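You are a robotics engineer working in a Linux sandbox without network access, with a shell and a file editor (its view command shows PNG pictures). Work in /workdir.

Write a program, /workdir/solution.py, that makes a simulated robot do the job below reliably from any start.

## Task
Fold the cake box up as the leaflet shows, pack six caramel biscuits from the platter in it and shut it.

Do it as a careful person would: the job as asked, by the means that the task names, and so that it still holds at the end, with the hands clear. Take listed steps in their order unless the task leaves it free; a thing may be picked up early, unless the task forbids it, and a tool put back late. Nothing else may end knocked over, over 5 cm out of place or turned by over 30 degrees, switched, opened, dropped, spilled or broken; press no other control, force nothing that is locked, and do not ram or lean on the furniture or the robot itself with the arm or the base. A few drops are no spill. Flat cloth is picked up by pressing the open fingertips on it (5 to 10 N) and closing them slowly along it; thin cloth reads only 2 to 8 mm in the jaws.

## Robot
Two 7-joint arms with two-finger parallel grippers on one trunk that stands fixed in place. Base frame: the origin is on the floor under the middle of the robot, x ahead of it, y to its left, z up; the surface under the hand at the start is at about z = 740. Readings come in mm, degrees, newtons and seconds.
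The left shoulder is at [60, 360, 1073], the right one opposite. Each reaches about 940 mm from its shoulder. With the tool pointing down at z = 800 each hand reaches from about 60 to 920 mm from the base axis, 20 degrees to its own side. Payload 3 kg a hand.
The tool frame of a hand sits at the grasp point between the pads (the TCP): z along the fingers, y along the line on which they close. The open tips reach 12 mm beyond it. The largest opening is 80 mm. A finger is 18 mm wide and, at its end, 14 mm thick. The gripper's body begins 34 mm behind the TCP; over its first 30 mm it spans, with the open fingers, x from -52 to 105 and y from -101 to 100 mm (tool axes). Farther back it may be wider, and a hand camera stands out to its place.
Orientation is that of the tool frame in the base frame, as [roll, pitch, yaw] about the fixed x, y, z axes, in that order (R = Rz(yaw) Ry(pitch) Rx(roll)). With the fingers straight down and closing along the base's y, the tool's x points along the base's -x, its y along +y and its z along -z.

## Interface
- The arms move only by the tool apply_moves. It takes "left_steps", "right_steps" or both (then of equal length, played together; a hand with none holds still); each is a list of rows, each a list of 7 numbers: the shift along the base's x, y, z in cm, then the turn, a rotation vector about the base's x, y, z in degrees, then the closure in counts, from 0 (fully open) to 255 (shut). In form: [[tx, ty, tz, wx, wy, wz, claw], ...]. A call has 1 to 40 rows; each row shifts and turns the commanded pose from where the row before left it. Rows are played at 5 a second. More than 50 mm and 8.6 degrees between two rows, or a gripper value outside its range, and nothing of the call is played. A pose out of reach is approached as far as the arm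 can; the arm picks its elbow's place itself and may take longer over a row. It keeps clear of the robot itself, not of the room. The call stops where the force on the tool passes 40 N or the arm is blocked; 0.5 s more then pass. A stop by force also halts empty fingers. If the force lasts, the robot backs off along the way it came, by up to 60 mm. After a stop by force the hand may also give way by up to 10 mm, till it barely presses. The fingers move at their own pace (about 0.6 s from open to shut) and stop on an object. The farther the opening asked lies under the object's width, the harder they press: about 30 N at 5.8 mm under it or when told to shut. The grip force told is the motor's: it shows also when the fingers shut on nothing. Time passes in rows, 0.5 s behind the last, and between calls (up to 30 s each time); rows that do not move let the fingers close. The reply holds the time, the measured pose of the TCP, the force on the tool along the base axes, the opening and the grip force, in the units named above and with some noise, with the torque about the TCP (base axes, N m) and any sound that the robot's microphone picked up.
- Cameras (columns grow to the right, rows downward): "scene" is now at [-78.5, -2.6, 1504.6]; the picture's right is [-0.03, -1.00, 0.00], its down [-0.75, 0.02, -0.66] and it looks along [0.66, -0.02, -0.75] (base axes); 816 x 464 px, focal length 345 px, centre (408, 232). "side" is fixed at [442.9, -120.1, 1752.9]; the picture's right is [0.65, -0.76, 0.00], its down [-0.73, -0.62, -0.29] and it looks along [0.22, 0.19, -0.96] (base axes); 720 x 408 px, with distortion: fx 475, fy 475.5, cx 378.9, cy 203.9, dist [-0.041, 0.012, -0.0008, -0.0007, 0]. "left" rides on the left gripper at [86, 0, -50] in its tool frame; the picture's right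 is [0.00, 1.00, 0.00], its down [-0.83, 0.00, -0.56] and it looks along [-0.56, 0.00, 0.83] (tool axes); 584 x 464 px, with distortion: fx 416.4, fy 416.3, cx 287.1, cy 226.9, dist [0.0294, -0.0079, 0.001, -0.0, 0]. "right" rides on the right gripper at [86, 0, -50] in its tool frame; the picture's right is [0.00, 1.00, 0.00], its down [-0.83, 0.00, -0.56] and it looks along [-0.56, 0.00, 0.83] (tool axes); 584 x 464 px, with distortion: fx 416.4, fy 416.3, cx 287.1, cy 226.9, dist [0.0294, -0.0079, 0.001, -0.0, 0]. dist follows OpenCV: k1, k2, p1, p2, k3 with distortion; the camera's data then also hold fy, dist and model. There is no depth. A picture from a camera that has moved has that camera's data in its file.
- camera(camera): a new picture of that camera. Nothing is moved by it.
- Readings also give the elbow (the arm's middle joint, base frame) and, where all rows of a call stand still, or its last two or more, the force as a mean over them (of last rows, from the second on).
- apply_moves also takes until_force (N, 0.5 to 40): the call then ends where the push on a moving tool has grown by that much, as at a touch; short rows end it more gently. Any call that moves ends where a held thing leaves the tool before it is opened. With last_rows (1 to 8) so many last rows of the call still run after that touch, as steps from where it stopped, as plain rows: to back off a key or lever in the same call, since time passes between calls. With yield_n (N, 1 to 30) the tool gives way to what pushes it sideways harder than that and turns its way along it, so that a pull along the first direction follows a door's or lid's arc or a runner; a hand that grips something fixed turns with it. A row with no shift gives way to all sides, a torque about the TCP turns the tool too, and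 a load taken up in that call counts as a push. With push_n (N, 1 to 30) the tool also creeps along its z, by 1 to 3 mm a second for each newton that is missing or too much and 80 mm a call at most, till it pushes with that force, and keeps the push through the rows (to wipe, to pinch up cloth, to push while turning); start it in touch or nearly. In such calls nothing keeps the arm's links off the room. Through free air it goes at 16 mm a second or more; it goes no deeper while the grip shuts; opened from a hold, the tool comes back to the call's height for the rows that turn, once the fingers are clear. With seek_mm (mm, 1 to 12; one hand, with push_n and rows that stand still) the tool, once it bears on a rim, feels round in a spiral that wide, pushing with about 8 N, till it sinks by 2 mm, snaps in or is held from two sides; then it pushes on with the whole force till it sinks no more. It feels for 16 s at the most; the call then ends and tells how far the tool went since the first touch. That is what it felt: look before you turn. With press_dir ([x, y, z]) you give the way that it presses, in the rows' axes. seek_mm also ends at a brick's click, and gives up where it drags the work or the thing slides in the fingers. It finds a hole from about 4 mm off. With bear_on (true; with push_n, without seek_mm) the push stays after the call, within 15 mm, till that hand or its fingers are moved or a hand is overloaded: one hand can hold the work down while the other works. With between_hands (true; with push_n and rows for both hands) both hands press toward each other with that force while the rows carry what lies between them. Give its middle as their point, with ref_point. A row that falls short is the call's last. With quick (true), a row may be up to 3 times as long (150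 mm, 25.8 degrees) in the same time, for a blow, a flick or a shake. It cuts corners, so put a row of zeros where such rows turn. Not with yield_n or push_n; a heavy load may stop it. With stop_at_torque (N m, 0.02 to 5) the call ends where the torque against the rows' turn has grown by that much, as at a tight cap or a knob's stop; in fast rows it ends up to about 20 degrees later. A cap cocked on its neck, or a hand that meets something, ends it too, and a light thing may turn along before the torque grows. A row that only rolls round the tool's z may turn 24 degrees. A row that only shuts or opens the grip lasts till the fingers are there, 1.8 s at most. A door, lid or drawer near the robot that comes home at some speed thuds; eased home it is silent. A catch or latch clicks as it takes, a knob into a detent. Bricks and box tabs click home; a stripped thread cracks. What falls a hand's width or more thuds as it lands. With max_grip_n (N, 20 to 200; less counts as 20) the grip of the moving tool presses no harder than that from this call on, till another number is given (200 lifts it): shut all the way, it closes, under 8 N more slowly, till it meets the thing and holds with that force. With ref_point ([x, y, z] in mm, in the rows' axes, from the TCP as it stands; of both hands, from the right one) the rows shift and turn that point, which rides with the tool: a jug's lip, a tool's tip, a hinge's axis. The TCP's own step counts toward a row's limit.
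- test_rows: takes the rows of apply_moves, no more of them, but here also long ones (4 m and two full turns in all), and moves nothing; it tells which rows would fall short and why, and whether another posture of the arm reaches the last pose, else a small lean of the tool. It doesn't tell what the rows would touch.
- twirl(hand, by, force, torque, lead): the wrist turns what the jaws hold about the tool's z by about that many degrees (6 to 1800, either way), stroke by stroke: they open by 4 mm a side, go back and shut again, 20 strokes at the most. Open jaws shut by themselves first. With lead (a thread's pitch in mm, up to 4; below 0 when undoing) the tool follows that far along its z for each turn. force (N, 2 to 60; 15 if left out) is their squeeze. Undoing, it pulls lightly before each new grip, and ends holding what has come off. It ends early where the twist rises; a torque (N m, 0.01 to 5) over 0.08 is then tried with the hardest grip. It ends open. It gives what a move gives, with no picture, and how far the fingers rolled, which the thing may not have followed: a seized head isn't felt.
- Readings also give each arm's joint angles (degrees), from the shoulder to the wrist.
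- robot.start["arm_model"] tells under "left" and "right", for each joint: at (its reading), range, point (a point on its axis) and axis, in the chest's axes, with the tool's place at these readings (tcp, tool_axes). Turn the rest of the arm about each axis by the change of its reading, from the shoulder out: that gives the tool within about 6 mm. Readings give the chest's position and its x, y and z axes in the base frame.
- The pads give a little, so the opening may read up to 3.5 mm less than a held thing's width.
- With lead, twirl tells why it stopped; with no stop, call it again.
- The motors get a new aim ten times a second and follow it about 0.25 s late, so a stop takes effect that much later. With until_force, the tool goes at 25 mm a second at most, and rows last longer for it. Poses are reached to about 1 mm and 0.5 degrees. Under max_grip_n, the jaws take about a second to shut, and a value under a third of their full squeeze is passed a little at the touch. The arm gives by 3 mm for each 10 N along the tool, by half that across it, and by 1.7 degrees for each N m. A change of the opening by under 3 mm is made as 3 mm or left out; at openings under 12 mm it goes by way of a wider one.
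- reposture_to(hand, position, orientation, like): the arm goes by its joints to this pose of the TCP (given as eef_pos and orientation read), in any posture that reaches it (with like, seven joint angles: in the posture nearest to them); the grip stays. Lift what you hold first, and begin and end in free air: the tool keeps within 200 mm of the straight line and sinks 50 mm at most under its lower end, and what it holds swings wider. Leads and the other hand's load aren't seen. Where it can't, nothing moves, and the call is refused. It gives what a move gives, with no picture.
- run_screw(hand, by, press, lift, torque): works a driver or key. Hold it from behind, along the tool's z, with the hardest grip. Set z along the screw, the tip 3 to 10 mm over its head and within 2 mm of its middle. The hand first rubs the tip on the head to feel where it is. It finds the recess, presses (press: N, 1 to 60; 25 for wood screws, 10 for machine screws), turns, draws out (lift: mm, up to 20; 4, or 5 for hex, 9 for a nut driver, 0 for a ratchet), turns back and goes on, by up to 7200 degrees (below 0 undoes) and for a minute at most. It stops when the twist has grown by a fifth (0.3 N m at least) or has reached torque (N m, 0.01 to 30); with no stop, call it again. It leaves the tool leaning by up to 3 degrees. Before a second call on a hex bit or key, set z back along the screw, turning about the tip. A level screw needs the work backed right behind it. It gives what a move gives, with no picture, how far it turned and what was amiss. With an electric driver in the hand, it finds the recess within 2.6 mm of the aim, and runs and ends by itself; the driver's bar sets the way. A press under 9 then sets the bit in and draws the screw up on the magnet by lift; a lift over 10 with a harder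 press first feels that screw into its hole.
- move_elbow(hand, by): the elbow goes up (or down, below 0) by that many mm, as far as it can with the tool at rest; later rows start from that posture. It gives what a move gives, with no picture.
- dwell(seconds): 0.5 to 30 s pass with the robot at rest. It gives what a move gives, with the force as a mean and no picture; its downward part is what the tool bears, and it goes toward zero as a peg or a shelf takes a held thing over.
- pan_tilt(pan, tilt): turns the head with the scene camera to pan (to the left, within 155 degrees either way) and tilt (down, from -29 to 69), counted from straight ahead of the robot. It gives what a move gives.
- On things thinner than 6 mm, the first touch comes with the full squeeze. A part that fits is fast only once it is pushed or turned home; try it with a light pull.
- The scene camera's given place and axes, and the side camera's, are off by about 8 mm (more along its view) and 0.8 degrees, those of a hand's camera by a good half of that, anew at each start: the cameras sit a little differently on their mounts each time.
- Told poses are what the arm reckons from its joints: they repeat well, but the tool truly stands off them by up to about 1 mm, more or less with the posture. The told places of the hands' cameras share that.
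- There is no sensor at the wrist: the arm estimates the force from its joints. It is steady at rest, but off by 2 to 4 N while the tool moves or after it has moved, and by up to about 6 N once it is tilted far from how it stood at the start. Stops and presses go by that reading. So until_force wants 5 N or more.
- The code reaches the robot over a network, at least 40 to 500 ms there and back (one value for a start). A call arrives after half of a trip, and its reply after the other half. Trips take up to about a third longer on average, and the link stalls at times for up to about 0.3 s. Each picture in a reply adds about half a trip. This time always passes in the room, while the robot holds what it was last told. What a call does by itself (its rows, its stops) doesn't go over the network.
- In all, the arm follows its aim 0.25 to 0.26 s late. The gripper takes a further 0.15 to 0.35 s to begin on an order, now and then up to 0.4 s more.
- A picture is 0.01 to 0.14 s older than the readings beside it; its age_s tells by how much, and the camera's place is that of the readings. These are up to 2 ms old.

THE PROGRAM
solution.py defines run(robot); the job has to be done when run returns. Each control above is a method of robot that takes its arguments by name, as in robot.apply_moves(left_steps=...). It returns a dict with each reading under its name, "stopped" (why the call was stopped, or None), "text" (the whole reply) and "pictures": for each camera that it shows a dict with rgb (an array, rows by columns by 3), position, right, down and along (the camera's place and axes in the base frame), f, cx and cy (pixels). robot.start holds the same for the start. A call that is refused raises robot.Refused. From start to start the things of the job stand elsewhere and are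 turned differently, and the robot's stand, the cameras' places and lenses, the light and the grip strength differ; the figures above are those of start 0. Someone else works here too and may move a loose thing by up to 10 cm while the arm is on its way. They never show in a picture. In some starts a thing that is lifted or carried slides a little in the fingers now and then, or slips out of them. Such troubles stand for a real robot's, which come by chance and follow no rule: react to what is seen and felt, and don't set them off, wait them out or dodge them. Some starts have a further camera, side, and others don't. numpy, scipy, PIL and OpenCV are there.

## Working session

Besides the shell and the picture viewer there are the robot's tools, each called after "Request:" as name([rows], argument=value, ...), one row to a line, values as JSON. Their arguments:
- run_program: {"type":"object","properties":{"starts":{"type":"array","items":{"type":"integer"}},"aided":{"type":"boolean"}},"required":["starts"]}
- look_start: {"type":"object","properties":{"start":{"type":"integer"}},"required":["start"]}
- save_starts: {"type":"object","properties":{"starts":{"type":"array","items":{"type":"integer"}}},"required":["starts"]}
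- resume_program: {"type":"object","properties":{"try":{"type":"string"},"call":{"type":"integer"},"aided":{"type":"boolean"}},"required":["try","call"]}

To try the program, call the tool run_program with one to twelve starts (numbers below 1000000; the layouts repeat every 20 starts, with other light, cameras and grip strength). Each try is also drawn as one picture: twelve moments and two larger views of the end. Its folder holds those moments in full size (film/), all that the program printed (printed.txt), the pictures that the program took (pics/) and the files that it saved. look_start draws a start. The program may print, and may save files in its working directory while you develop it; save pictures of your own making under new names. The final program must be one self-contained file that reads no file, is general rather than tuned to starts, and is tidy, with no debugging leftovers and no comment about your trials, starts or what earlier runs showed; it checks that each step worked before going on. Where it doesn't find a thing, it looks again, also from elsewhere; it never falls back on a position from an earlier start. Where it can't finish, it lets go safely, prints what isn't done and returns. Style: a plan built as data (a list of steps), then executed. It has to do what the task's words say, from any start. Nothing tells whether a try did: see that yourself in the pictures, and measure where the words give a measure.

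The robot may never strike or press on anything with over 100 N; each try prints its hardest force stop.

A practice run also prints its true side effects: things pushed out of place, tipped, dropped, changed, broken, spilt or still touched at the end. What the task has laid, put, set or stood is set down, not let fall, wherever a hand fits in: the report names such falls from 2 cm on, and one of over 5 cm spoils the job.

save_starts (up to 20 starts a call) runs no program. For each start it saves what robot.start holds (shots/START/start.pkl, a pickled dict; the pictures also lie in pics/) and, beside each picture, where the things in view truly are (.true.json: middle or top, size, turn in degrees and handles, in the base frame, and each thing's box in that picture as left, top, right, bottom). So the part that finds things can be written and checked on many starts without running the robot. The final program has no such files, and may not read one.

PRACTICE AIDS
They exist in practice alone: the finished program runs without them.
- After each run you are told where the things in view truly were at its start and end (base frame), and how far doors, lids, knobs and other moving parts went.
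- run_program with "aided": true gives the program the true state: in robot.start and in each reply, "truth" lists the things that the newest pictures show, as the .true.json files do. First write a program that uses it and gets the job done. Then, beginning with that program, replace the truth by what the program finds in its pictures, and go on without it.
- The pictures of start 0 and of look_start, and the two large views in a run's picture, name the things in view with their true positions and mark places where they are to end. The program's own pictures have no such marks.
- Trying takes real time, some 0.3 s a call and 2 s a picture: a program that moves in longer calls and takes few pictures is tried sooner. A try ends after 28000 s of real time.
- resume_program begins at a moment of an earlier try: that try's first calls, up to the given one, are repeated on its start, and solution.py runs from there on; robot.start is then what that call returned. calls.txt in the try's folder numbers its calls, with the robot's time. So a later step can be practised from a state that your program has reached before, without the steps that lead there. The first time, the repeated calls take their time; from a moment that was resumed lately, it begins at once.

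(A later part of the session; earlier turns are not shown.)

```bash
cd /workdir; cat dev/lib2.py
```

```text
import math, pickle, builtins
import numpy as np
from scipy.spatial.transform import Rotation as Rot
from scipy.optimize import least_squares

HANDS = ("left", "right")
def print(*a):
    with open("log.txt", "a") as f: builtins.print(*a, file=f)
np.set_printoptions(precision=1, suppress=True, linewidth=200)

def unit(v):
    v = np.asarray(v, float)
    return v / np.linalg.norm(v)

def turn(axis, deg):
    return Rot.from_rotvec(unit(axis) * deg, degrees=True).as_matrix()

def sin(a): return math.sin(math.radians(a))
def cos(a): return math.cos(math.radians(a))

EX, EY, EZ = np.eye(3)
DOWN = np.diag([-1.0, 1.0, -1.0])

def aim(spin, lean=0.0, toward=0.0):
    return turn([-sin(toward), cos(toward), 0], lean) @ turn(EZ, spin) @ DOWN

def corners(w):
    return np.array([[x, s * (w / 2 + y), 12.0] for x in (-9, 9) for s in (-1, 1) for y in (0, 14.5)])

def at(point, R, w, on=(0, 0, 12)):
    return (np.asarray(point, float) - R @ np.asarray(on, float), R, w)

def low(point, R, w, on=(0, 0, 12)):
    p = np.asarray(point, float) - R @ np.asarray(on, float)
    p[2] = point[2] - (corners(w) @ R.T)[:, 2].min()
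    return (p, R, w)

def shift(pose, d, w=None):
    return (pose[0] + np.asarray(d, float), pose[1], pose[2] if w is None else w)

# ---- dev only: clearance model
def _boxes(w):
    h = w / 2
    return {"f+": ([-9, h, -6], [9, h + 14.5, 12]), "f-": ([-9, -h - 14.5, -6], [9, -h, 12]),
            "F+": ([-10, h, -34], [10, h + 26, -12]), "F-": ([-10, -h - 26, -34], [10, -h, -12]),
            "body": ([-21, -102, -100], [21, 102, -34]), "mid": ([-32, -45, -110], [32, 45, -60]),
            "block": ([-52, -17, -80], [-30, 17, -45]), "cam": ([70, -22, -85], [112, 22, -36]), "stalk": ([20, -10, -100], [90, 10, -70])}
def _cloud(pose, elbow):
    p, R, w = pose
    pts, rad, name = [], [], []
    for n, (a, b) in _boxes(w).items():
        g = np.stack(np.meshgrid(*[np.linspace(a[i], b[i], max(2, int((b[i] - a[i]) / 12) + 1)) for i in range(3)]), -1).reshape(-1, 3)
        pts.append(p + g @ R.T); rad += [0] * len(g); name += [n] * len(g)
    z = R[:, 2]; F = p - 207 * z
    u = F - elbow; u = unit(u - z * (u @ z)); W = F - 88 * u; a6 = np.cross(z, u)
    S = [(p - 135 * z, 42, "w7"), (p - 170 * z, 46, "w7"), (F, 48, "w6"), (F - 25 * z, 46, "w6"), ((F + W) / 2, 50, "w6"), (W, 52, "w6"), (W + 45 * a6, 48, "w5"), (W - 45 * a6, 48, "w5")]
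    S += [(W + (elbow - W) * t, 62, "fore") for t in (.15, .3, .45, .6, .8)]
    pts.append(np.array([s[0] for s in S])); rad += [s[1] for s in S]; name += [s[2] for s in S]
    return np.vstack(pts), np.array(rad), name
def clearance(A, B):
    from scipy.spatial.distance import cdist
    d = cdist(A[0], B[0]) - A[1][:, None] - B[1][None]
    i, j = np.unravel_index(d.argmin(), d.shape)
    return d[i, j], A[2][i], B[2][j]

class Arm:
    def __init__(self, start, h):
        m = start["arm_model"][h]
        self.side = 1 if h == "left" else -1
        C, c = np.array(start["chest axes"], float).T, np.array(start["chest position"], float)
        self.q0, self.range = np.array(m["at"], float), np.array(m["range"], float)
        self.points, self.axes = np.array(m["point"]) @ C.T + c, np.array(m["axis"]) @ C.T
        self.axes /= np.linalg.norm(self.axes, axis=1)[:, None]
        self.tcp, self.tool = C @ m["tcp"] + c, C @ np.array(m["tool_axes"]).T
    def forward(self, q):
        R, t, joints, axes = np.eye(3), np.zeros(3), [], []
        for p, u, S in zip(self.points, self.axes, Rot.from_rotvec(self.axes * (q - self.q0)[:, None], degrees=True).as_matrix()):
            joints.append(R @ p + t); axes.append(R @ u)
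            R, t = R @ S, t + R @ (p - S @ p)
        return R @ self.tcp + t, R @ self.tool, np.array(joints), np.array(axes)
    def swivel(self, joints):
        u = unit(joints[4] - joints[0]); out = unit(np.cross(EZ, u)); e = joints[3] - joints[0]
        return math.degrees(math.atan2(self.side * (e @ out), e @ np.cross(u, out)))
    def solve(self, p, R, out, q=None):
        lo, hi = self.range.T + [[5], [-5]]
        if q is None:
            d = p - 207 * R[:, 2] - self.points[0]; bearing = math.degrees(math.atan2(d[1], d[0]))
            spin = split("left" if self.side > 0 else "right", R)[1]
            q = np.array([-self.side * bearing - out, 35, 1.4 * out, 120, -out, 50, self.side * (spin - bearing) + out])
        q = np.clip(q, lo, hi)
        for k in range(60):
            pq, Rq, joints, axes = self.forward(q)
            sw = self.swivel(joints)
            e = np.r_[p - pq, 5 * Rot.from_matrix(R @ Rq.T).as_rotvec(degrees=True)]
            J = np.vstack([np.radians(np.cross(axes, pq - joints)).T, 5 * axes.T])
            g = np.array([(self.swivel(self.forward(q + 0.1 * u)[2]) - sw) / 0.1 for u in np.eye(7)[:5]] + [0, 0])
            weight = 0.5 if k < 25 else 0.02
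            A, b = np.vstack([J, weight * g]), np.r_[e, weight * (out - sw)]
            free = np.ones(7, bool)
            for _ in range(3):
                dq = np.zeros(7)
                dq[free] = np.linalg.solve(A[:, free].T @ A[:, free] + 0.01 * np.eye(free.sum()), A[:, free].T @ b)
                free &= ~(((q <= lo) & (dq < 0)) | ((q >= hi) & (dq > 0)))
            q = np.clip(q + dq * min(1, 15 / (np.abs(dq).max() + 1e-9)), lo, hi)
            if np.abs(dq).max() < 0.05 and (k >= 25 or np.linalg.norm(e) < 0.2): break
        return q, np.linalg.norm(e)

class Rig:
    def __init__(self, robot):
        self.robot = robot
        self.last = robot.start
        self.O, self.B = np.zeros(3), np.eye(3)
        self.cmd = {h: self.measured(h) for h in HANDS}
        self.width = {h: min(80.0, self.last[h + "_width"] + 0.1) for h in HANDS}
        self.shots = []
        self.moved = HANDS
        self.T = {}
        self.arms = {h: Arm(robot.start if "arm_model" in robot.start else pickle.load(open("/workdir/shots/0/start.pkl", "rb")), h) for h in HANDS}
    def joints(self, h):
        return np.array(self.last[h + "_joint angles"], float)
    def swing(self, h, pose, out=25):
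        p, R = self.O + self.B @ pose[0], self.B @ pose[1]
        q, miss = self.arms[h].solve(p, R, out)
        t0 = self.last["time"]
        zs = [self.arms[h].forward(self.joints(h) + (q - self.joints(h)) * t)[0][2] - 740 for t in np.linspace(0, 1, 9)]
        try:
            self.last = self.robot.reposture_to(hand=h, position=p.tolist(), orientation=Rot.from_matrix(R).as_euler("xyz", degrees=True).tolist(), like=q.tolist())
        except self.robot.Refused as e:
            print("   REFUSED", h, p, str(e)[:200]); return False
        self.sync(h)
        d = np.abs(self.joints(h) - q).max(); e = np.linalg.norm(self.cmd[h][0] - p)
        if miss > 1 or d > 8 or e > 3 or min(zs) < min(zs[0], zs[-1]) - 15 or self.last["stopped"]:
            print(f"   swing {h} {self.last['time'] - t0:.1f}s miss {miss:.0f} e {e:.1f} dq {d:.0f} z {zs[0]:.0f} {min(zs):.0f} {zs[-1]:.0f}", q.round(), self.joints(h).round(), self.last["stopped"])
        return True
    def frame(self, x, y, yaw, z=740.0):
        self.O, self.B = np.array([x, y, z], float), turn(EZ, yaw)
    def measured(self, h):
        return (np.array(self.last[h + "_eef_pos"], float),
                Rot.from_euler("xyz", self.last[h + "_orientation"], degrees=True).as_matrix())
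    def here(self, h, cmd=True):
        p, R = self.cmd[h] if cmd else self.measured(h)
        return ((p - self.O) @ self.B, self.B.T @ R, self.width[h])
    def sync(self, h):
        self.cmd[h] = self.measured(h)
    def force(self, h):
        return np.array(self.last[h + "_contact_force"]) @ self.B
    def go(self, step=40.0, ang=8.0, hold=0, tag="", **kw):
        paths = {h: kw.pop(h) for h in HANDS if h in kw}
        paths = {h: [v] if isinstance(v, tuple) else list(v) for h, v in paths.items()}
        m = max(len(v) for v in paths.values())
        rows = {h: [] for h in paths}
        cur = dict(self.cmd); wid = dict(self.width)
        worst = (1e9,)
        for i in range(m):
            d, n = {}, 1
            old = dict(cur)
            for h, v in paths.items():
                p, R, w = v[min(i, len(v) - 1)]
                p, R = self.O + self.B @ p, self.B @ R
                dp, dw = p - cur[h][0], Rot.from_matrix(R @ cur[h][1].T).as_rotvec(degrees=True)
                d[h] = dp, dw, wid[h], w
                cur[h] = p, R; wid[h] = w
                n = max(n, math.ceil(np.linalg.norm(dp) / step - 1e-6), math.ceil(np.linalg.norm(dw) / ang - 1e-6))
            for h, (dp, dw, w0, w1) in d.items():
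                for k in range(n):
                    w = w0 + (w1 - w0) * (k + 1) / n
                    rows[h].append([float(x) for x in (*(dp / n / 10), *(dw / n), np.clip(255 * (1 - w / 80), 0, 255))])
            for t in np.linspace(0, 1, min(n, 4) + 1)[1:]:
                C = [_cloud((old[h][0] + t * d[h][0], Rot.from_rotvec(t * d[h][1], degrees=True).as_matrix() @ old[h][1], wid[h]) if h in d else (*old[h], wid[h]),
                            np.array(self.last[h + "_elbow"])) for h in HANDS]
                c = clearance(*C)
                if c[0] < worst[0]: worst = (*c, i)
        for h in rows:
            rows[h] += [[0.0] * 6 + [rows[h][-1][6]]] * hold
        total = len(next(iter(rows.values())))
        for k in range(0, total, 40):
            self.last = self.robot.apply_moves(**{h + "_steps": r[k:k + 40] for h, r in rows.items()}, **kw)
            if self.last["stopped"]:
                break
        self.moved = list(paths)
        for h in paths:
            self.cmd[h] = cur[h]; self.width[h] = wid[h]
        self.log(tag + (f" CLEAR {worst[0]:.0f} {worst[1]}/{worst[2]}@{worst[3]}" if worst[0] < 20 else ""))
        if "out of reach" in self.last["text"] and max(np.linalg.norm(self.measured(h)[0] - cur[h][0]) for h in paths) > 20: raise SystemExit
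        for h in paths:
            if self.last["stopped"] or "push_n" in kw or (np.linalg.norm(self.measured(h)[0] - cur[h][0]) > 2.5 and np.linalg.norm(self.last[h + "_contact_force"]) < 3.5): self.sync(h)
        return self.last
    def log(self, tag):
        extra = [l for l in self.last["text"].split("\n") if l.strip() and not l.startswith(("stops so far", "time", "left_", "right_", "chest", "head", "left joints", "right joints")) and "as much as was" not in l]
        if not tag and not extra: return
        s = f"[{self.last['time']:.0f}] {tag}:"
        for h in self.moved:
            p, R, _ = self.here(h, False)
            e = (self.measured(h)[0] - self.cmd[h][0]) @ self.B
            ea = np.linalg.norm(Rot.from_matrix(self.measured(h)[1] @ self.cmd[h][1].T).as_rotvec(degrees=True))
            f = lambda v, k=0: "(" + ",".join(f"{x:.{k}f}" for x in v) + ")"
            s += f" {h[0].upper()}{f(p + R[:, 2] * 12)} e{f(e, 1)}/{ea:.1f} F{f(self.force(h))} w{self.last[h + '_width']:.0f} s{self.arms[h].swivel(self.arms[h].forward(self.joints(h))[2]):.0f}"
        print(s, [e[:150] for e in extra] or "")
    def snap(self, cam="side", tag="", quiet=False):
        r = self.robot.camera(camera=cam)
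        self.shots.append((tag, cam, r["pictures"][cam], r.get("truth")))
        pickle.dump(self.shots, open("shots.pkl", "wb"))
        T = {t["name"].replace("cake box ", ""): t for t in r.get("truth") or []}
        self.T.update(T)
        if not quiet: self.tell(T, tag)
        return T
    def tell(self, T, tag):
        short = lambda n: n.replace("left ", "n.").replace("right ", "f.")
        b = T.get("cake box")
        print("   ", tag, "|", "; ".join(short(n) + f" {t['now']:.0f}" for n, t in sorted(T.items()) if "now" in t and abs(t["now"]) > 2.4),
              "| box", (b["centre"], b["yaw"], b["tilt"]) if b else None)
    def look(self, tag, want=(), cams=("scene", "side", "left", "right")):
        T = {}
        for cam in cams:
            T.update(self.snap(cam, tag, True))
            if all(w in T for w in want): break
        self.tell(T, tag + "".join(" ?" + w for w in want if w not in T))
        return T

def pad(point, R, w, toward, up=0.0):
    """the pad that faces `toward` touches point, `up` mm from its tip"""
    s = -1 if R[:, 1] @ np.asarray(toward, float) > 0 else 1
    return at(point, R, w, (0, s * w / 2, 12 - up))

SHOULDER = {"left": np.array([60, 360, 1073.0]), "right": np.array([60, -360, 1073.0])}
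def press(a, h, point, R, w, depth=7.0, tag="hold"):
    """come down on the card at point and bear on it"""
    P = low([point[0], point[1], point[2] if len(point) > 2 else 3.0], R, w)
    u = (SHOULDER[h] - a.O) @ a.B - P[0]; u[2] = 0; u = unit(u)
    a.go(**{h: shift(P, [0, 0, 8])})
    a.go(**{h: [P, shift(P, u * depth / 3 - EZ * depth)]}, step=4, hold=1, tag=tag)
    return P

def split(h, R):
    """(swing rotation vector, spin) of an orientation"""
    up = -R[:, 2]
    ax = np.cross(EZ, up); n = np.linalg.norm(ax)
    swing = ax / n * math.degrees(math.atan2(n, up[2])) if n > 1e-9 else np.zeros(3)
    S = Rot.from_rotvec(-swing, degrees=True).as_matrix() @ R @ DOWN
    mid = -73 if h == "left" else 73
    return swing, (math.degrees(math.atan2(S[1, 0], S[0, 0])) - mid + 180) % 360 - 180 + mid

def between(h, P, Q, n=4):
    (s0, t0), (s1, t1) = split(h, P[1]), split(h, Q[1])
    return [(P[0] + (Q[0] - P[0]) * t, Rot.from_rotvec(s0 + (s1 - s0) * t, degrees=True).as_matrix() @ aim(t0 + (t1 - t0) * t), P[2] + (Q[2] - P[2]) * t) for t in np.arange(1, n + 1) / n]

def fly(a, z=120, tag="", out=25, **to):
    """up to height z, across, down to the poses"""
    ups = {h: shift(a.here(h), EZ * (z - a.here(h)[0][2])) for h in to if a.here(h)[0][2] < z - 5}
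    if ups: a.go(**ups)
    paths = {}
    for h, Q in to.items():
        Q1 = shift(Q, EZ * max(0, z - Q[0][2]))
        paths[h] = [Q1, Q] if a.swing(h, Q1, out) else between(h, a.here(h), Q1) + [Q]
    if any(abs(a.width[h] - Q[2]) > 2 for h, Q in to.items()):
        a.go(**{h: v[0] for h, v in paths.items()}, hold=2)
    a.go(tag=tag, **paths)

def tilted(spin, x=0.0, y=0.0):
    """body leans x degrees toward +X and y degrees toward +Y"""
    return turn(EY, x) @ turn(EX, -y) @ aim(spin)

def reframe(a, tag, want=()):
    T = a.look(tag, ["cake box", *want])
    b = T.get("cake box")
    if b: a.frame(*b["centre"][:2], b["yaw"])
    return T

def bear(a, h, point, R, w, depth):
    P = low([point[0], point[1], 3.0], R, w)
    u = (SHOULDER[h] - a.O) @ a.B - P[0]; u[2] = 0
    return shift(P, unit(u) * depth / 3 - EZ * depth)
```

View /workdir/start0/pics/000_scene.png

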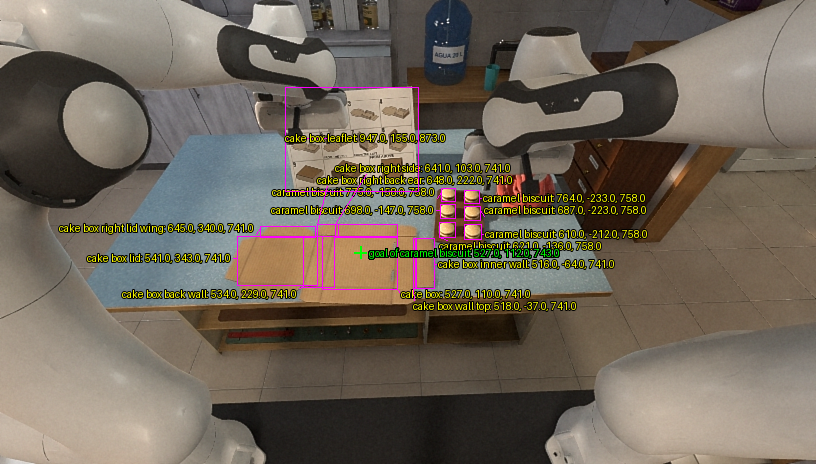

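View /workdir/start0/pics/000_side.png

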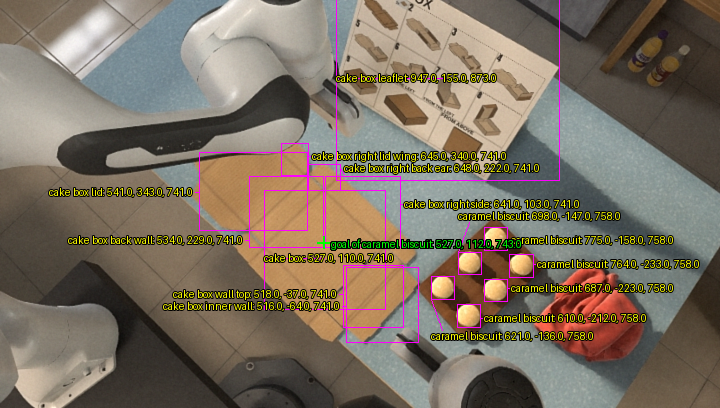

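```bash
cd /workdir; cat dev/vis.py dev/edges.py dev/layouts.py dev/L dev/sheet.py; ls runs | tail -5; ls runs/036*; tail -30 solution.py
```

```text
import numpy as np, cv2, pickle, json
def project(pic, P):
    d = np.asarray(P, float) - pic["position"]
    z = d @ pic["along"]; x = d @ pic["right"] / z; y = d @ pic["down"] / z
    if "dist" in pic:
        k1, k2, p1, p2, k3 = pic["dist"]
        r2 = x * x + y * y; g = 1 + k1 * r2 + k2 * r2 ** 2 + k3 * r2 ** 3
        x, y = x * g + 2 * p1 * x * y + p2 * (r2 + 2 * x * x), y * g + p1 * (r2 + 2 * y * y) + 2 * p2 * x * y
    return np.stack([pic["f"] * x + pic["cx"], pic.get("fy", pic["f"]) * y + pic["cy"]], -1)
def ortho(pic, origin, ex, ey, w, h, s):
    u, v = np.meshgrid(np.arange(int(w * s)) / s, np.arange(int(h * s)) / s)
    P = np.asarray(origin) + u[..., None] * np.asarray(ex) + v[..., None] * np.asarray(ey)
    q = project(pic, P).astype(np.float32)
    return cv2.remap(pic["rgb"], q[..., 0], q[..., 1], cv2.INTER_CUBIC)
import pickle,sys,numpy as np,cv2
sys.path.insert(0,'dev'); from vis import *
ims=[]
for s in range(20):
    st=pickle.load(open(f'shots/{s}/start.pkl','rb')); pic={k:(np.array(v) if isinstance(v,list) else v) for k,v in st['pictures']['scene'].items()}
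    o=ortho(pic,[1150,950,740],[0,-1,0],[-1,0,0],1600,950,0.25)
    f=o.astype(float)+1; b=np.log(f[...,2]/f[...,0]); ref=np.median(b[90:150,50:330]); 
    m=(b>ref-0.2)&(f.sum(2)>150)
    ys,xs=[],[]
    for u in range(60,340,3):
        col=np.convolve(m[:,u],np.ones(4),'same')>=4; i=np.nonzero(col[140:215])[0]
        if len(i): ys.append(950-u*4); xs.append(1150-(i.max()+140+1.5)*4)
    ys,xs=np.array(ys),np.array(xs); best=None
    rng=np.random.default_rng(0)
    for _ in range(400):
        i,j=rng.choice(len(ys),2,replace=False); k=(xs[i]-xs[j])/(ys[i]-ys[j]); r=np.abs(xs-xs[i]-k*(ys-ys[i]))<4
        if abs(k)<.3 and (best is None or r.sum()>best.sum()): best=r
    k,c=np.polyfit(ys[best],xs[best],1)
    print(s,f'edge x(y=0)={c:.0f} x(200)={c+200*k:.0f} yaw={-np.degrees(np.arctan(k)):.1f}',best.sum())
    cv2.putText(o,str(s),(5,20),0,.7,(255,255,0),2); ims.append(o)
cv2.imwrite('v/orthos.png',np.vstack([np.hstack(ims[i:i+4]) for i in range(0,20,4)])[...,::-1])
import json,glob,pickle,numpy as np
for s in range(20):
    T={}
    for f in glob.glob(f'shots/{s}/pics/*.true.json'):
        for t in json.load(open(f))['things']: T[t['name']]=t
    st=pickle.load(open(f'shots/{s}/start.pkl','rb'))
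    def d(n):
        t=T.get(n); return f"({t['centre'][0]:.0f},{t['centre'][1]:.0f}) {t['yaw']:.0f}" if t else '-'
    p=T.get('platter'); ymax=None
    if p:
        a=np.radians(p['yaw']); sx,sy=p['size'][:2]
        ymax=p['centre'][1]+abs(np.sin(a))*sx/2+abs(np.cos(a))*sy/2
        xmin=p['centre'][0]-abs(np.cos(a))*sx/2-abs(np.sin(a))*sy/2
    print(s,'box',d('cake box'),'platter',d('platter'),(round(xmin),round(ymax)) if p else '', 'leaf',d('cake box leaflet'),'side' in st['pictures'], [k for k in T if 'cake' not in k and k not in('platter','caramel biscuit')], np.round(st['left_eef_pos']),np.round(st['right_eef_pos']))
#!/bin/bash
cat $(ls -d /workdir/runs/* | tail -1)/log.txt | cut -c1-${1:-170}
import sys, pickle, glob, numpy as np, cv2
run=sorted(glob.glob('/workdir/runs/*'))[-1] if len(sys.argv)<2 or sys.argv[1]=='-' else sorted(glob.glob('/workdir/runs/'+sys.argv[1]+'*'))[0]
s=pickle.load(open(run+'/shots.pkl','rb'))
sel=eval(sys.argv[2]) if len(sys.argv)>2 else range(len(s))
cols=int(sys.argv[3]) if len(sys.argv)>3 else 4
W=int(sys.argv[4]) if len(sys.argv)>4 else 400; H=int(W*464/584)
ims=[]
for k in sel:
    tag,cam,pic=s[k][:3]
    im=pic['rgb']
    if cam in('left','right') and pic['down'][2]>0: im=im[::-1,::-1]
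    if cam=='scene': im=im[130:362,230:522]
    im=cv2.resize(np.ascontiguousarray(im),(W,H),interpolation=cv2.INTER_AREA if im.shape[1]>W else cv2.INTER_CUBIC)
    cv2.putText(im,f'{k} {cam} {tag}',(4,H-8),0,0.55,(255,255,0),2); ims.append(im)
while len(ims)%cols: ims.append(np.zeros_like(ims[0]))
cv2.imwrite('/workdir/v/sheet.png',np.vstack([np.hstack(ims[i:i+cols]) for i in range(0,len(ims),cols)])[...,::-1])
032_start0
033_start0
034_start0
035_start0
036_start0
calls.txt
film
film.png
log.txt
pics
printed.txt
shots.pkl
solution.py
    a.go(right=vee(20, 40, b=26), step=5, tag="take")
    a.look("take", LID)
    R = pusher(EY, 40)
    stop = at([0, 96.1, 44], R, 70, (9, 0, 12))
    a.go(left=[shift(a.here("left"), [0, 40, 30]), shift(stop, [0, 25, 40]), shift(stop, [0, 12, 0])], tag="back")
    a.go(left=stop, step=4, tag="stop")
    a.look("stop", LID)
    a.go(right=[vee(20, f, b=float(np.interp(f, [40, 70], [26, 18]))) for f in np.linspace(40, fold, 9)], hold=2, tag="fold")
    a.look("fold", LID)
    a.go(right=[vee(t, fold) for t in np.linspace(20, 9.5, 7)], hold=1, tag="in")
    a.look("in", LID)
    def lay(t, lean):
        return at([35, -47, 52.5 + 142 * sin(t) + max(0, 14.5 * sin(lean))], tilted(180, 0, lean), 44, (0, -22, 12))
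    a.go(right=[lay(9.5, -8), lay(9.5, 10)], step=5, tag="free")
    a.look("free", LID)
    a.go(right=[lay(t, 10) for t in np.linspace(9.5, -1.5, 8)], hold=2, tag="shut")
    a.look("shut", LID)
    a.robot.dwell(seconds=5)
    a.go(right=shift(a.here("right"), [0, 0, 130]), left=shift(a.here("left"), [0, 90, 90]), step=15)
    a.look("off", LID)
    for i in range(3):
        a.robot.dwell(seconds=20)
        a.look("later", LID)
def run(robot):
    a = Rig(robot)
    a.frame(491, 170, 25); a.width["right"] = 0
    try:
        lid_over(a)
        lid_tuck(a)
    except SystemExit: pass
```

```bash
cd /workdir; for r in runs/01[4-9]* runs/02* runs/03[0-2]*; do echo "== $r $(grep -c . $r/calls.txt) calls; click: $(grep -c click $r/log.txt 2>/dev/null)"; awk '/^def run/{f=1} f' $r/solution.py | tr '\n' ';' | sed 's/  */ /g' | cut -c1-520; echo; done
```

```text
== runs/014_start0 35 calls; click: 0
def run(robot):; a = Rig(robot); a.frame(527, 110, -3.4); Y = -50; Rh = aim(0, 32, 80); a.go(left=low([20, 65, 60], Rh, 0), right=low([-200, -150, 200], aim(90), 80), tag="over"); press(a, "left", [20, 65], Rh, 0); def arc(f):; beta = float(np.interp(f, [0, 30, 90], [55, 45, 0])); side = float(np.interp(f, [30, 70, 150], [0, 15, 15])); r = 48.1 - 12; n = np.array([sin(f), 0, cos(f)]); d = np.array([-cos(f), 0, sin(f)]); h = np.array([-89.4, Y, 1.5]) - 1.5 * n; R = turn(EY, -beta) @ aim(90, side, -90); if f + beta <

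== runs/015_start17 68 calls; click: 0
def run(robot):; a = Rig(robot); a.frame(650, 203, 0); def reframe(tag):; T = {}; for cam in ("scene", "side"):; T.update(a.snap(cam, tag, True)); if "cake box" in T: break; b = T["cake box"]; old = a.O.copy(); a.frame(*b["centre"][:2], b["yaw"]); print(" ==", tag, "moved", a.O - old, "yaw", b["yaw"]); a.go(left=([-50, 200, 250], aim(0), 80), right=low([-200, -450, 250], aim(0), 80)); reframe("start"); for name, R, w, depth, d, st in (("flat1", aim(0), 80, 1.5, (-30, 0), 5), ("flat5", aim(0), 80, 5, (-30, 0), 5), (

== runs/016_start0 46 calls; click: 0
def run(robot):; a = Rig(robot); a.frame(527, 110, 0); away(a, *HANDS); drag(a, 464, 220); tilt_far(a); reframe(a, "tilted", ["right side"]); side_up(a, -1); away(a, *HANDS); reframe(a, "near", ["left side"]); side_up(a, 1, f0=18); away(a, *HANDS); reframe(a, "far", ["right side"]);

== runs/017_start0 32 calls; click: 0
def run(robot):; a = Rig(robot); a.frame(0, 0, 0); fly(a, z=250, left=low([600, 600, 300], aim(0), 0), right=low([450, -100, 200], aim(90), 0)); for y in (80, 160, 260):; for z in (5, 45):; for lx, ly in ((-35, 0), (-45, 0), (-45, -12)):; probe(a, "right", at([450, y, z], tilted(180, lx, ly), 0), (-8, 0, 0), f"R y{y} z{z} {lx} {ly}"); fly(a, z=250, right=low([500, -500, 300], aim(0), 0), left=low([500, 400, 200], aim(-90), 0)); for y in (200, 300, 400, 500):; for lx, ly in ((-30, 0), (-45, 0), (-45, 12)):; probe(a,

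== runs/018_start0 56 calls; click: 0
def run(robot):; a = Rig(robot); a.frame(527, 110, 0); away(a, *HANDS); drag(a, 464, 220); tilt_far(a); reframe(a, "tilted", ["right side"]); side_pass(a, -1, -12, 80); side_pass(a, 1, 18, 80); side_pass(a, 1, 34, 165); side_pass(a, -1, 34, 165); away(a, *HANDS); reframe(a, "far", ["right side", "left side"]);

== runs/019_start0 97 calls; click: 0
def run(robot):; a = Rig(robot); a.frame(527, 110, 0); away(a, *HANDS); drag(a, 464, 220); tilt_far(a); reframe(a, "tilted", ["right side"]); side_pass(a, -1, -12, 80); side_pass(a, 1, 18, 80); side_pass(a, 1, 34, 157, 20); side_pass(a, -1, 34, 157, 20); away(a, *HANDS); reframe(a, "sides", ["right side", "left side"]); hold_flat(a, "left"); ear_in(a, 1, -1, wait=15); ear_in(a, -1, -1, top=165); away(a, *HANDS); reframe(a, "front ears", ["right front ear", "left front ear"]); hold_flat(a, "right"); ear_in(a, 1, 1);

== runs/020_start0 123 calls; click: 0
def run(robot):; a = Rig(robot); a.frame(468, 221, 8); drag(a, 466, 220); hold_flat(a, "left"); ear_in(a, 1, -1, wait=15); ear_in(a, -1, -1, top=160); away(a, *HANDS); reframe(a, "front ears", ["right front ear", "left front ear"]); hold_flat(a, "right"); ear_in(a, 1, 1, wait=5); ear_in(a, -1, 1, wait=25); away(a, *HANDS); reframe(a, "back ears", ["right back ear", "left back ear"]);

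== runs/021_start0 145 calls; click: 0
def run(robot):; a = Rig(robot); a.frame(468, 221, 8); drag(a, 464, 220); hold_flat(a, "left"); ear_in(a, 1, -1); ear_in(a, -1, -1); away(a, *HANDS); reframe(a, "front ears", ["right front ear", "left front ear"]); hold_flat(a, "right"); ear_in(a, 1, 1); ear_in(a, -1, 1); away(a, *HANDS); reframe(a, "back ears", ["right back ear", "left back ear"]); hold_base(a); front_hook(a); front_roll(a); away(a, *HANDS); reframe(a, "end", ["front wall", "wall top", "inner wall"]);

== runs/022_start0 150 calls; click: 0
def run(robot):; a = Rig(robot); a.frame(464, 220, 1); grip_side(a, "left", -1, press=0); reframe(a, "near gripped", ["left side"]); let_go(a, "left"); grip_side(a, "left", 1); reframe(a, "far gripped", ["left side", "right side"]); front_hook(a); front_roll(a); let_go(a, "left"); away(a, *HANDS); reframe(a, "end", ["front wall", "wall top", "inner wall"]);

== runs/023_start0 162 calls; click: 0
def run(robot):; a = Rig(robot); print("arm_model" in robot.start); a.frame(464, 220, 1); grip_side(a, "left", -1, press=0); reframe(a, "near gripped", ["left side"]); let_go(a, "left"); grip_side(a, "left", 1); reframe(a, "far gripped", ["left side", "right side"]); front_hook(a); front_roll(a); let_go(a, "left"); away(a, *HANDS); reframe(a, "end", ["front wall", "wall top", "inner wall"]);

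== runs/024_start0 171 calls; click: 1
def run(robot):; a = Rig(robot); a.frame(464, 221, 0); a.width["left"] = 0; X = -10; def see(tag):; print(" grip", a.last["right_gripper_force"], a.last["right_width"]); a.snap("right", tag, True); a.look(tag, ["front wall", "wall top", "inner wall"]); see("start"); a.go(right=at([X, -86, 13], tilted(0, 0, 10), 30), hold=3, tag="lean"); see("lean"); a.go(right=at([X, -89, 12], tilted(0, 0, 10), 0), hold=5, tag="shut"); see("shut"); for l in (5, 0, -5, -10):; a.go(right=at([X, -90, 12], tilted(0, 0, l), 0), hold=3, 

== runs/025_start0 209 calls; click: 0
def run(robot):; a = Rig(robot); a.frame(464, 220, 1); a.width["left"] = 0; seat(a); fly(a, right=low([-100, -350, 150], aim(0), 0)); carry(a, "left", 630, 230, 90); reframe(a, "carried"); let_go(a, "left", up=5); P = at([89.4, -40, 16], tilted(-90, 0, 0), 30); a.go(left=P); a.go(left=shift(P, [0, 0, 0], 0), hold=4); a.go(left=shift(P, [0, 0, -2], 0), tag="regrip"); lid_up(a); R = tilted(0, -15, 0); fly(a, z=220, right=low([-30, 190, 140], R, 0)); a.go(right=[low([-30, 94.6 + 110 * cos(f), 3 + 110 * sin(f)], R, 0) 

== runs/026_start0 219 calls; click: 0
def run(robot):; a = Rig(robot); a.frame(632, 231, 90); a.width["left"] = 0; lid_up(a); R = tilted(0, -15, 0); fly(a, z=220, right=low([-30, 190, 140], R, 0)); a.go(right=[low([-30, 94.6 + 110 * cos(f), 3 + 110 * sin(f)], R, 0) for f in (50, 40, 30, 20, 10, 3)], tag="flatten"); hold(a, "right", [-30, 205], R, 15); a.look("flat", ["back wall", "lid"]); a.go(right=low([-30, 200, 150], R, 0), step=20); a.look("free", ["back wall", "lid"]); fly(a, z=220, right=low([-200, 360, 140], tilted(90, -20, 20), 0)); for X, lx, 

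== runs/027_start0 220 calls; click: 0
def run(robot):; a = Rig(robot); a.frame(632, 231, 90); a.width["left"] = 0; lid_up(a); R = tilted(0, -15, 0); fly(a, z=220, right=low([-30, 190, 140], R, 0)); a.go(right=[low([-30, 94.6 + 110 * cos(f), 3 + 110 * sin(f)], R, 0) for f in (50, 40, 30, 20, 10, 3)], tag="flatten"); hold(a, "right", [-30, 205], R, 15); a.look("flat", ["back wall", "lid"]); a.go(right=low([-30, 200, 150], R, 0), step=20); a.look("free", ["back wall", "lid"]); a.go(right=[low([-30, 94.6 + 110 * cos(f), 3 + 110 * sin(f)], R, 0) for f in (5

== runs/028_start0 242 calls; click: 0
def run(robot):; a = Rig(robot); a.frame(632, 231, 90); a.width["left"] = 0; carry(a, "left", 650, 230, 90); a.go(left=shift(a.here("left"), [0, 0, -2])); let_go(a, "left"); reframe(a, "start"); lid_flap(a, "flap"); lid_flap(a, -1); lid_flap(a, 1); fly(a, z=200, left=low([330, 100, 200], aim(-90), 80), right=low([-400, 100, 200], aim(-90), 80)); reframe(a, "end", ["lid flap", "left lid wing", "right lid wing"]);

== runs/029_start0 313 calls; click: 0
def run(robot):; a = Rig(robot); a.frame(648, 229, 90); lid_flap(a, 1); fly(a, z=200, right=low([-400, 100, 200], aim(-90), 80)); grip_side(a, "left", 1, Y=20, press=0); carry(a, "left", 470, 200, 0); carry(a, "left", 464, 160, 0); a.go(left=shift(a.here("left"), [0, 0, -4])); let_go(a, "left"); fly(a, z=200, left=low([0, 330, 200], aim(-90), 0)); reframe(a, "carried"); grip_side(a, "right", 1, Y=-50, press=3); lid_hook(a, 86); lid_close(a);

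== runs/030_start0 295 calls; click: 0
def run(robot):; a = Rig(robot); a.frame(645, 230, 90); a.width["left"] = 0; try:; carry(a, "left", 490, 200, 25); carry(a, "left", 490, 170, 25); a.go(left=shift(a.here("left"), [0, 0, -5])); let_go(a, "left"); fly(a, z=200, left=low([60, 330, 200], aim(-30), 0)); reframe(a, "carried"); grip_side(a, "right", -1, Y=-50, press=3); lid_close(a); except SystemExit: pass;

== runs/031_start0 340 calls; click: 0
def run(robot):; a = Rig(robot); a.frame(650, 230, 90); try:; lid_flap(a, "flap", 105, 0); lid_flap(a, -1, 172); lid_flap(a, 1, 172); fly(a, z=200, right=low([-400, 100, 200], aim(-90), 80)); grip_side(a, "left", 1, Y=20, press=0); carry(a, "left", 490, 200, 25); carry(a, "left", 490, 170, 25); a.go(left=shift(a.here("left"), [0, 0, -5])); let_go(a, "left"); fly(a, z=200, left=low([60, 330, 200], aim(-30), 0)); reframe(a, "carried"); pack(a); reframe(a, "packed"); grip_side(a, "right", -1, Y=-50, press=0, z=30, w=3

== runs/032_start0 336 calls; click: 0
def run(robot):; a = Rig(robot); a.frame(491, 170, 25); a.width["right"] = 0; try:; lid_over(a); except SystemExit: pass;
```

```bash
cd /workdir; awk '/^def run/{f=1} f' runs/024*/solution.py; cut -c1-170 runs/023*/log.txt | tail -32;  cut -c1-170 runs/024*/log.txt | tail -34; awk '/^def run/{f=1} f' runs/027*/solution.py
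```

```text
def run(robot):
    a = Rig(robot)
    a.frame(464, 221, 0)
    a.width["left"] = 0
    X = -10
    def see(tag):
        print("   grip", a.last["right_gripper_force"], a.last["right_width"])
        a.snap("right", tag, True); a.look(tag, ["front wall", "wall top", "inner wall"])
    see("start")
    a.go(right=at([X, -86, 13], tilted(0, 0, 10), 30), hold=3, tag="lean"); see("lean")
    a.go(right=at([X, -89, 12], tilted(0, 0, 10), 0), hold=5, tag="shut"); see("shut")
    for l in (5, 0, -5, -10):
        a.go(right=at([X, -90, 12], tilted(0, 0, l), 0), hold=3, tag=f"lean {l}"); see(f"lean {l}")
    a.go(right=at([X, -91, 12], tilted(0, 0, 0), 0), hold=3, tag="back"); see("back")
    a.go(right=at([X, -91, 12], tilted(0, 0, 8), 0), hold=3, tag="back"); see("back 8")
    let_go(a, "right"); see("free")
True
[286] grip side: L(-89,51,16) e(0.4,0.5,0.1)/0.2 F(0,1,4) w3 s12 
    near gripped | n.back ear 87; n.front ear 89; n.side 90; f.back ear 86; f.side 74 | box ([465.0, 220.0, 742.0], 1.0, 0)
[296] grip side: L(88,50,16) e(-1.4,0.2,-0.2)/0.4 F(1,0,1) w3 s25 
[297] press: L(88,50,16) e(-1.2,0.2,1.7)/0.3 F(1,-1,4) w3 s25 
    far gripped | n.back ear 87; n.side 83; f.back ear 86; f.front ear 87; f.side 90 | box ([464.0, 220.0, 742.0], 1.0, 0)
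   swing right 3.4s miss 0 e 0.6 dq 2 z 210 94 120 [  -6.   27.   67.  144. -102.   59.  -40.] [  -3.   26.   65.  144. -101.   58.  -40.] None
[305] under: R(-83,-192,-19) e(0.3,-0.7,0.6)/0.1 F(1,-0,-2) w0 s34 
[309] hook top: R(-84,-138,62) e(-0.6,-1.0,-0.3)/0.1 F(-2,-3,-1) w0 s32 
    top | front wall 63; inner wall 4; n.front ear 88; n.side 83; f.back ear 86; f.side 90; wall top 6 | box ([465.0, 222.0, 742.0], 1.0, 0)
    rest | front wall 30; n.back ear 87; n.front ear 88; f.back ear 86; f.front ear 87; f.side 90 | box ([464.0, 220.0, 742.0], 1.0, 0)
   swing right 2.9s miss 0 e 0.5 dq 1 z 131 101 130 [-26.  29.  59. 141. -13.  11.  39.] [-25.  29.  59. 141. -12.  11.  38.] None
[322] wall up: R(-10,-126,79) e(-0.2,-0.1,-0.3)/0.0 F(1,-2,-2) w36 s22 
    up | front wall 85; inner wall 4; n.back ear 87; n.front ear 89; f.front ear 89; f.side 90; wall top 5 | box ([464.0, 221.0, 742.0], 0.0, 0)
[326] over: R(-9,-84,54) e(1.0,0.4,2.4)/0.5 F(1,-0,4) w36 s12 
    over | front wall 90; inner wall 13; n.front ear 98; n.side 87; f.front ear 91; f.side 90; wall top 75 | box ([464.0, 221.0, 741.0], 0.0, 0)
[329] down: R(-10,-83,17) e(0.2,1.5,1.7)/0.6 F(0,2,4) w36 s12 
    down | front wall 90; inner wall 51; n.front ear 92; n.side 90; f.front ear 90; f.side 90; wall top 98 | box ([464.0, 221.0, 741.0], 0.0, 0)
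[331] pinch 28: R(-10,-83,16) e(0.2,1.7,1.0)/0.4 F(1,2,3) w29 s12 
0.5
    pinch | front wall 90; inner wall 55; n.front ear 91; n.side 90; f.front ear 90; f.side 90; wall top 98 | box ([464.0, 220.0, 741.0], 1.0, 0)
[333] pinch 20: R(-10,-86,16) e(0.0,1.2,0.8)/0.6 F(1,2,3) w23 s12 
13.8
    pinch | front wall 89; inner wall 62; n.front ear 90; n.side 90; f.front ear 90; f.side 90; wall top 96 | box ([464.0, 219.0, 741.0], 1.0, 0)
[335] pinch 13: R(-9,-89,16) e(0.5,0.8,1.4)/1.3 F(0,2,6) w19 s12 
25.6
    pinch | front wall 89; inner wall 79; n.front ear 90; n.side 89; f.front ear 90; f.side 90; wall top 85 | box ([464.0, 218.0, 741.0], 1.0, 0)
[336] pinch 7: R(-9,-89,16) e(0.5,1.5,1.4)/1.3 F(1,3,5) w18 s12 
24.6
    pinch | front wall 89; inner wall 81; n.front ear 90; n.side 89; f.front ear 90; f.side 90; wall top 84 | box ([464.0, 218.0, 741.0], 1.0, 0)
    rest | front wall 52; inner wall 44; n.front ear 89; n.side 83; f.front ear 87; f.side 90; wall top 56 | box ([464.0, 219.0, 742.0], 1.0, 0)
    end ?front wall ?inner wall | f.back ear 86; wall top 56 | box ([464.0, 219.0, 741.0], 1.0, 0)
   grip 0.9 36.3
    start | front wall 90; inner wall 51; n.front ear 92; f.back ear 86; f.front ear 90; f.side 90; wall top 98 | box ([464.0, 221.0, 741.0], 0.0, 0)
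[332] lean CLEAR 12 body/body@0: R(-10,-86,13) e(0.3,0.4,0.3)/0.5 F(0,4,2) w31 s10 
   grip 1.0 30.7
    lean | front wall 90; inner wall 59; n.front ear 90; n.side 90; f.back ear 86; f.front ear 90; f.side 90; wall top 98 | box ([464.0, 220.0, 741.0], 1.0, 0)
[334] shut CLEAR 15 body/body@0: R(-9,-91,14) e(0.6,-2.5,2.2)/0.6 F(-3,-6,11) w12 s10 
   grip 30.2 11.6
    shut | front wall 90; inner wall 111; n.front ear 90; f.back ear 86; f.front ear 90; f.side 90; wall top 69 | box ([465.0, 223.0, 741.0], 0.0, 0)
[336] lean 5: R(-9,-91,14) e(0.6,-0.7,1.7)/0.4 F(-0,-3,8) w10 s11 
   grip 29.8 9.9
    lean 5 | front wall 90; inner wall 111; n.front ear 90; f.back ear 86; f.front ear 90; f.side 90; wall top 69 | box ([465.0, 223.0, 741.0], 0.0, 0)
[337] lean 0: R(-10,-91,14) e(0.3,-0.7,1.5)/0.4 F(0,-0,6) w9 s12 
   grip 30.1 8.9
    lean 0 | front wall 90; inner wall 111; n.front ear 90; f.back ear 86; f.front ear 90; f.side 90; wall top 69 | box ([464.0, 222.0, 741.0], 0.0, 0)
[339] lean -5: R(-10,-91,13) e(0.4,-0.3,1.2)/1.4 F(2,2,4) w10 s12 
   grip 30.0 9.6
    lean -5 | front wall 90; inner wall 111; n.front ear 90; f.back ear 86; f.front ear 90; f.side 90; wall top 69 | box ([464.0, 221.0, 741.0], 1.0, 0)
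[341] lean -10: R(-10,-91,13) e(0.2,-0.4,1.3)/1.5 F(-1,1,8) w11 s14 
   grip 29.9 11.2
    lean -10 | front wall 90; inner wall 111; n.front ear 90; f.back ear 86; f.front ear 90; f.side 90; wall top 69 | box ([464.0, 220.0, 741.0], 1.0, 0)
[343] back: R(-10,-92,12) e(0.2,-1.0,0.2)/0.4 F(0,-1,4) w9 s12 ['heard: click, click']
   grip 30.4 9.2
    back | front wall 90; inner wall 100; n.front ear 90; f.back ear 86; f.front ear 90; f.side 90; wall top 80 | box ([464.0, 220.0, 741.0], 1.0, 0)
[345] back CLEAR 20 body/body@0: R(-10,-92,12) e(-0.1,-1.2,-0.1)/0.8 F(-2,-3,4) w11 s11 
   grip 29.8 10.6
    back 8 | front wall 90; inner wall 100; n.front ear 90; f.back ear 86; f.front ear 90; f.side 90; wall top 81 | box ([464.0, 222.0, 741.0], 0.0, 0)
[347]  CLEAR 20 body/body@0: R(-10,-92,12) e(-0.3,-1.4,-0.1)/1.0 F(-1,1,0) w30 s11 
[348]  CLEAR 19 w5/body@0: R(-10,-92,89) e(0.3,-1.0,-12.9)/0.4 F(0,-0,-1) w30 s10 ['right hand out of reach, approached as far as the arm can: row 3 (row 3: the arm would
   grip 0.1 30.4
    free | front wall 90; inner wall 99; n.front ear 90; f.back ear 86; f.front ear 90; f.side 90; wall top 80 | box ([464.0, 220.0, 742.0], 1.0, 0)
def run(robot):
    a = Rig(robot)
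    a.frame(632, 231, 90)
    a.width["left"] = 0
    lid_up(a)
    R = tilted(0, -15, 0)
    fly(a, z=220, right=low([-30, 190, 140], R, 0))
    a.go(right=[low([-30, 94.6 + 110 * cos(f), 3 + 110 * sin(f)], R, 0) for f in (50, 40, 30, 20, 10, 3)], tag="flatten")
    hold(a, "right", [-30, 205], R, 15)
    a.look("flat", ["back wall", "lid"])
    a.go(right=low([-30, 200, 150], R, 0), step=20)
    a.look("free", ["back wall", "lid"])
    a.go(right=[low([-30, 94.6 + 110 * cos(f), 3 + 110 * sin(f)], R, 0) for f in (50, 40, 30, 20, 10, 3)], tag="flatten")
    hold(a, "right", [-30, 205], R, 15)
    robot.dwell(seconds=25)
    a.go(right=low([-30, 200, 150], R, 0), step=20)
    a.look("free", ["back wall", "lid"])
```

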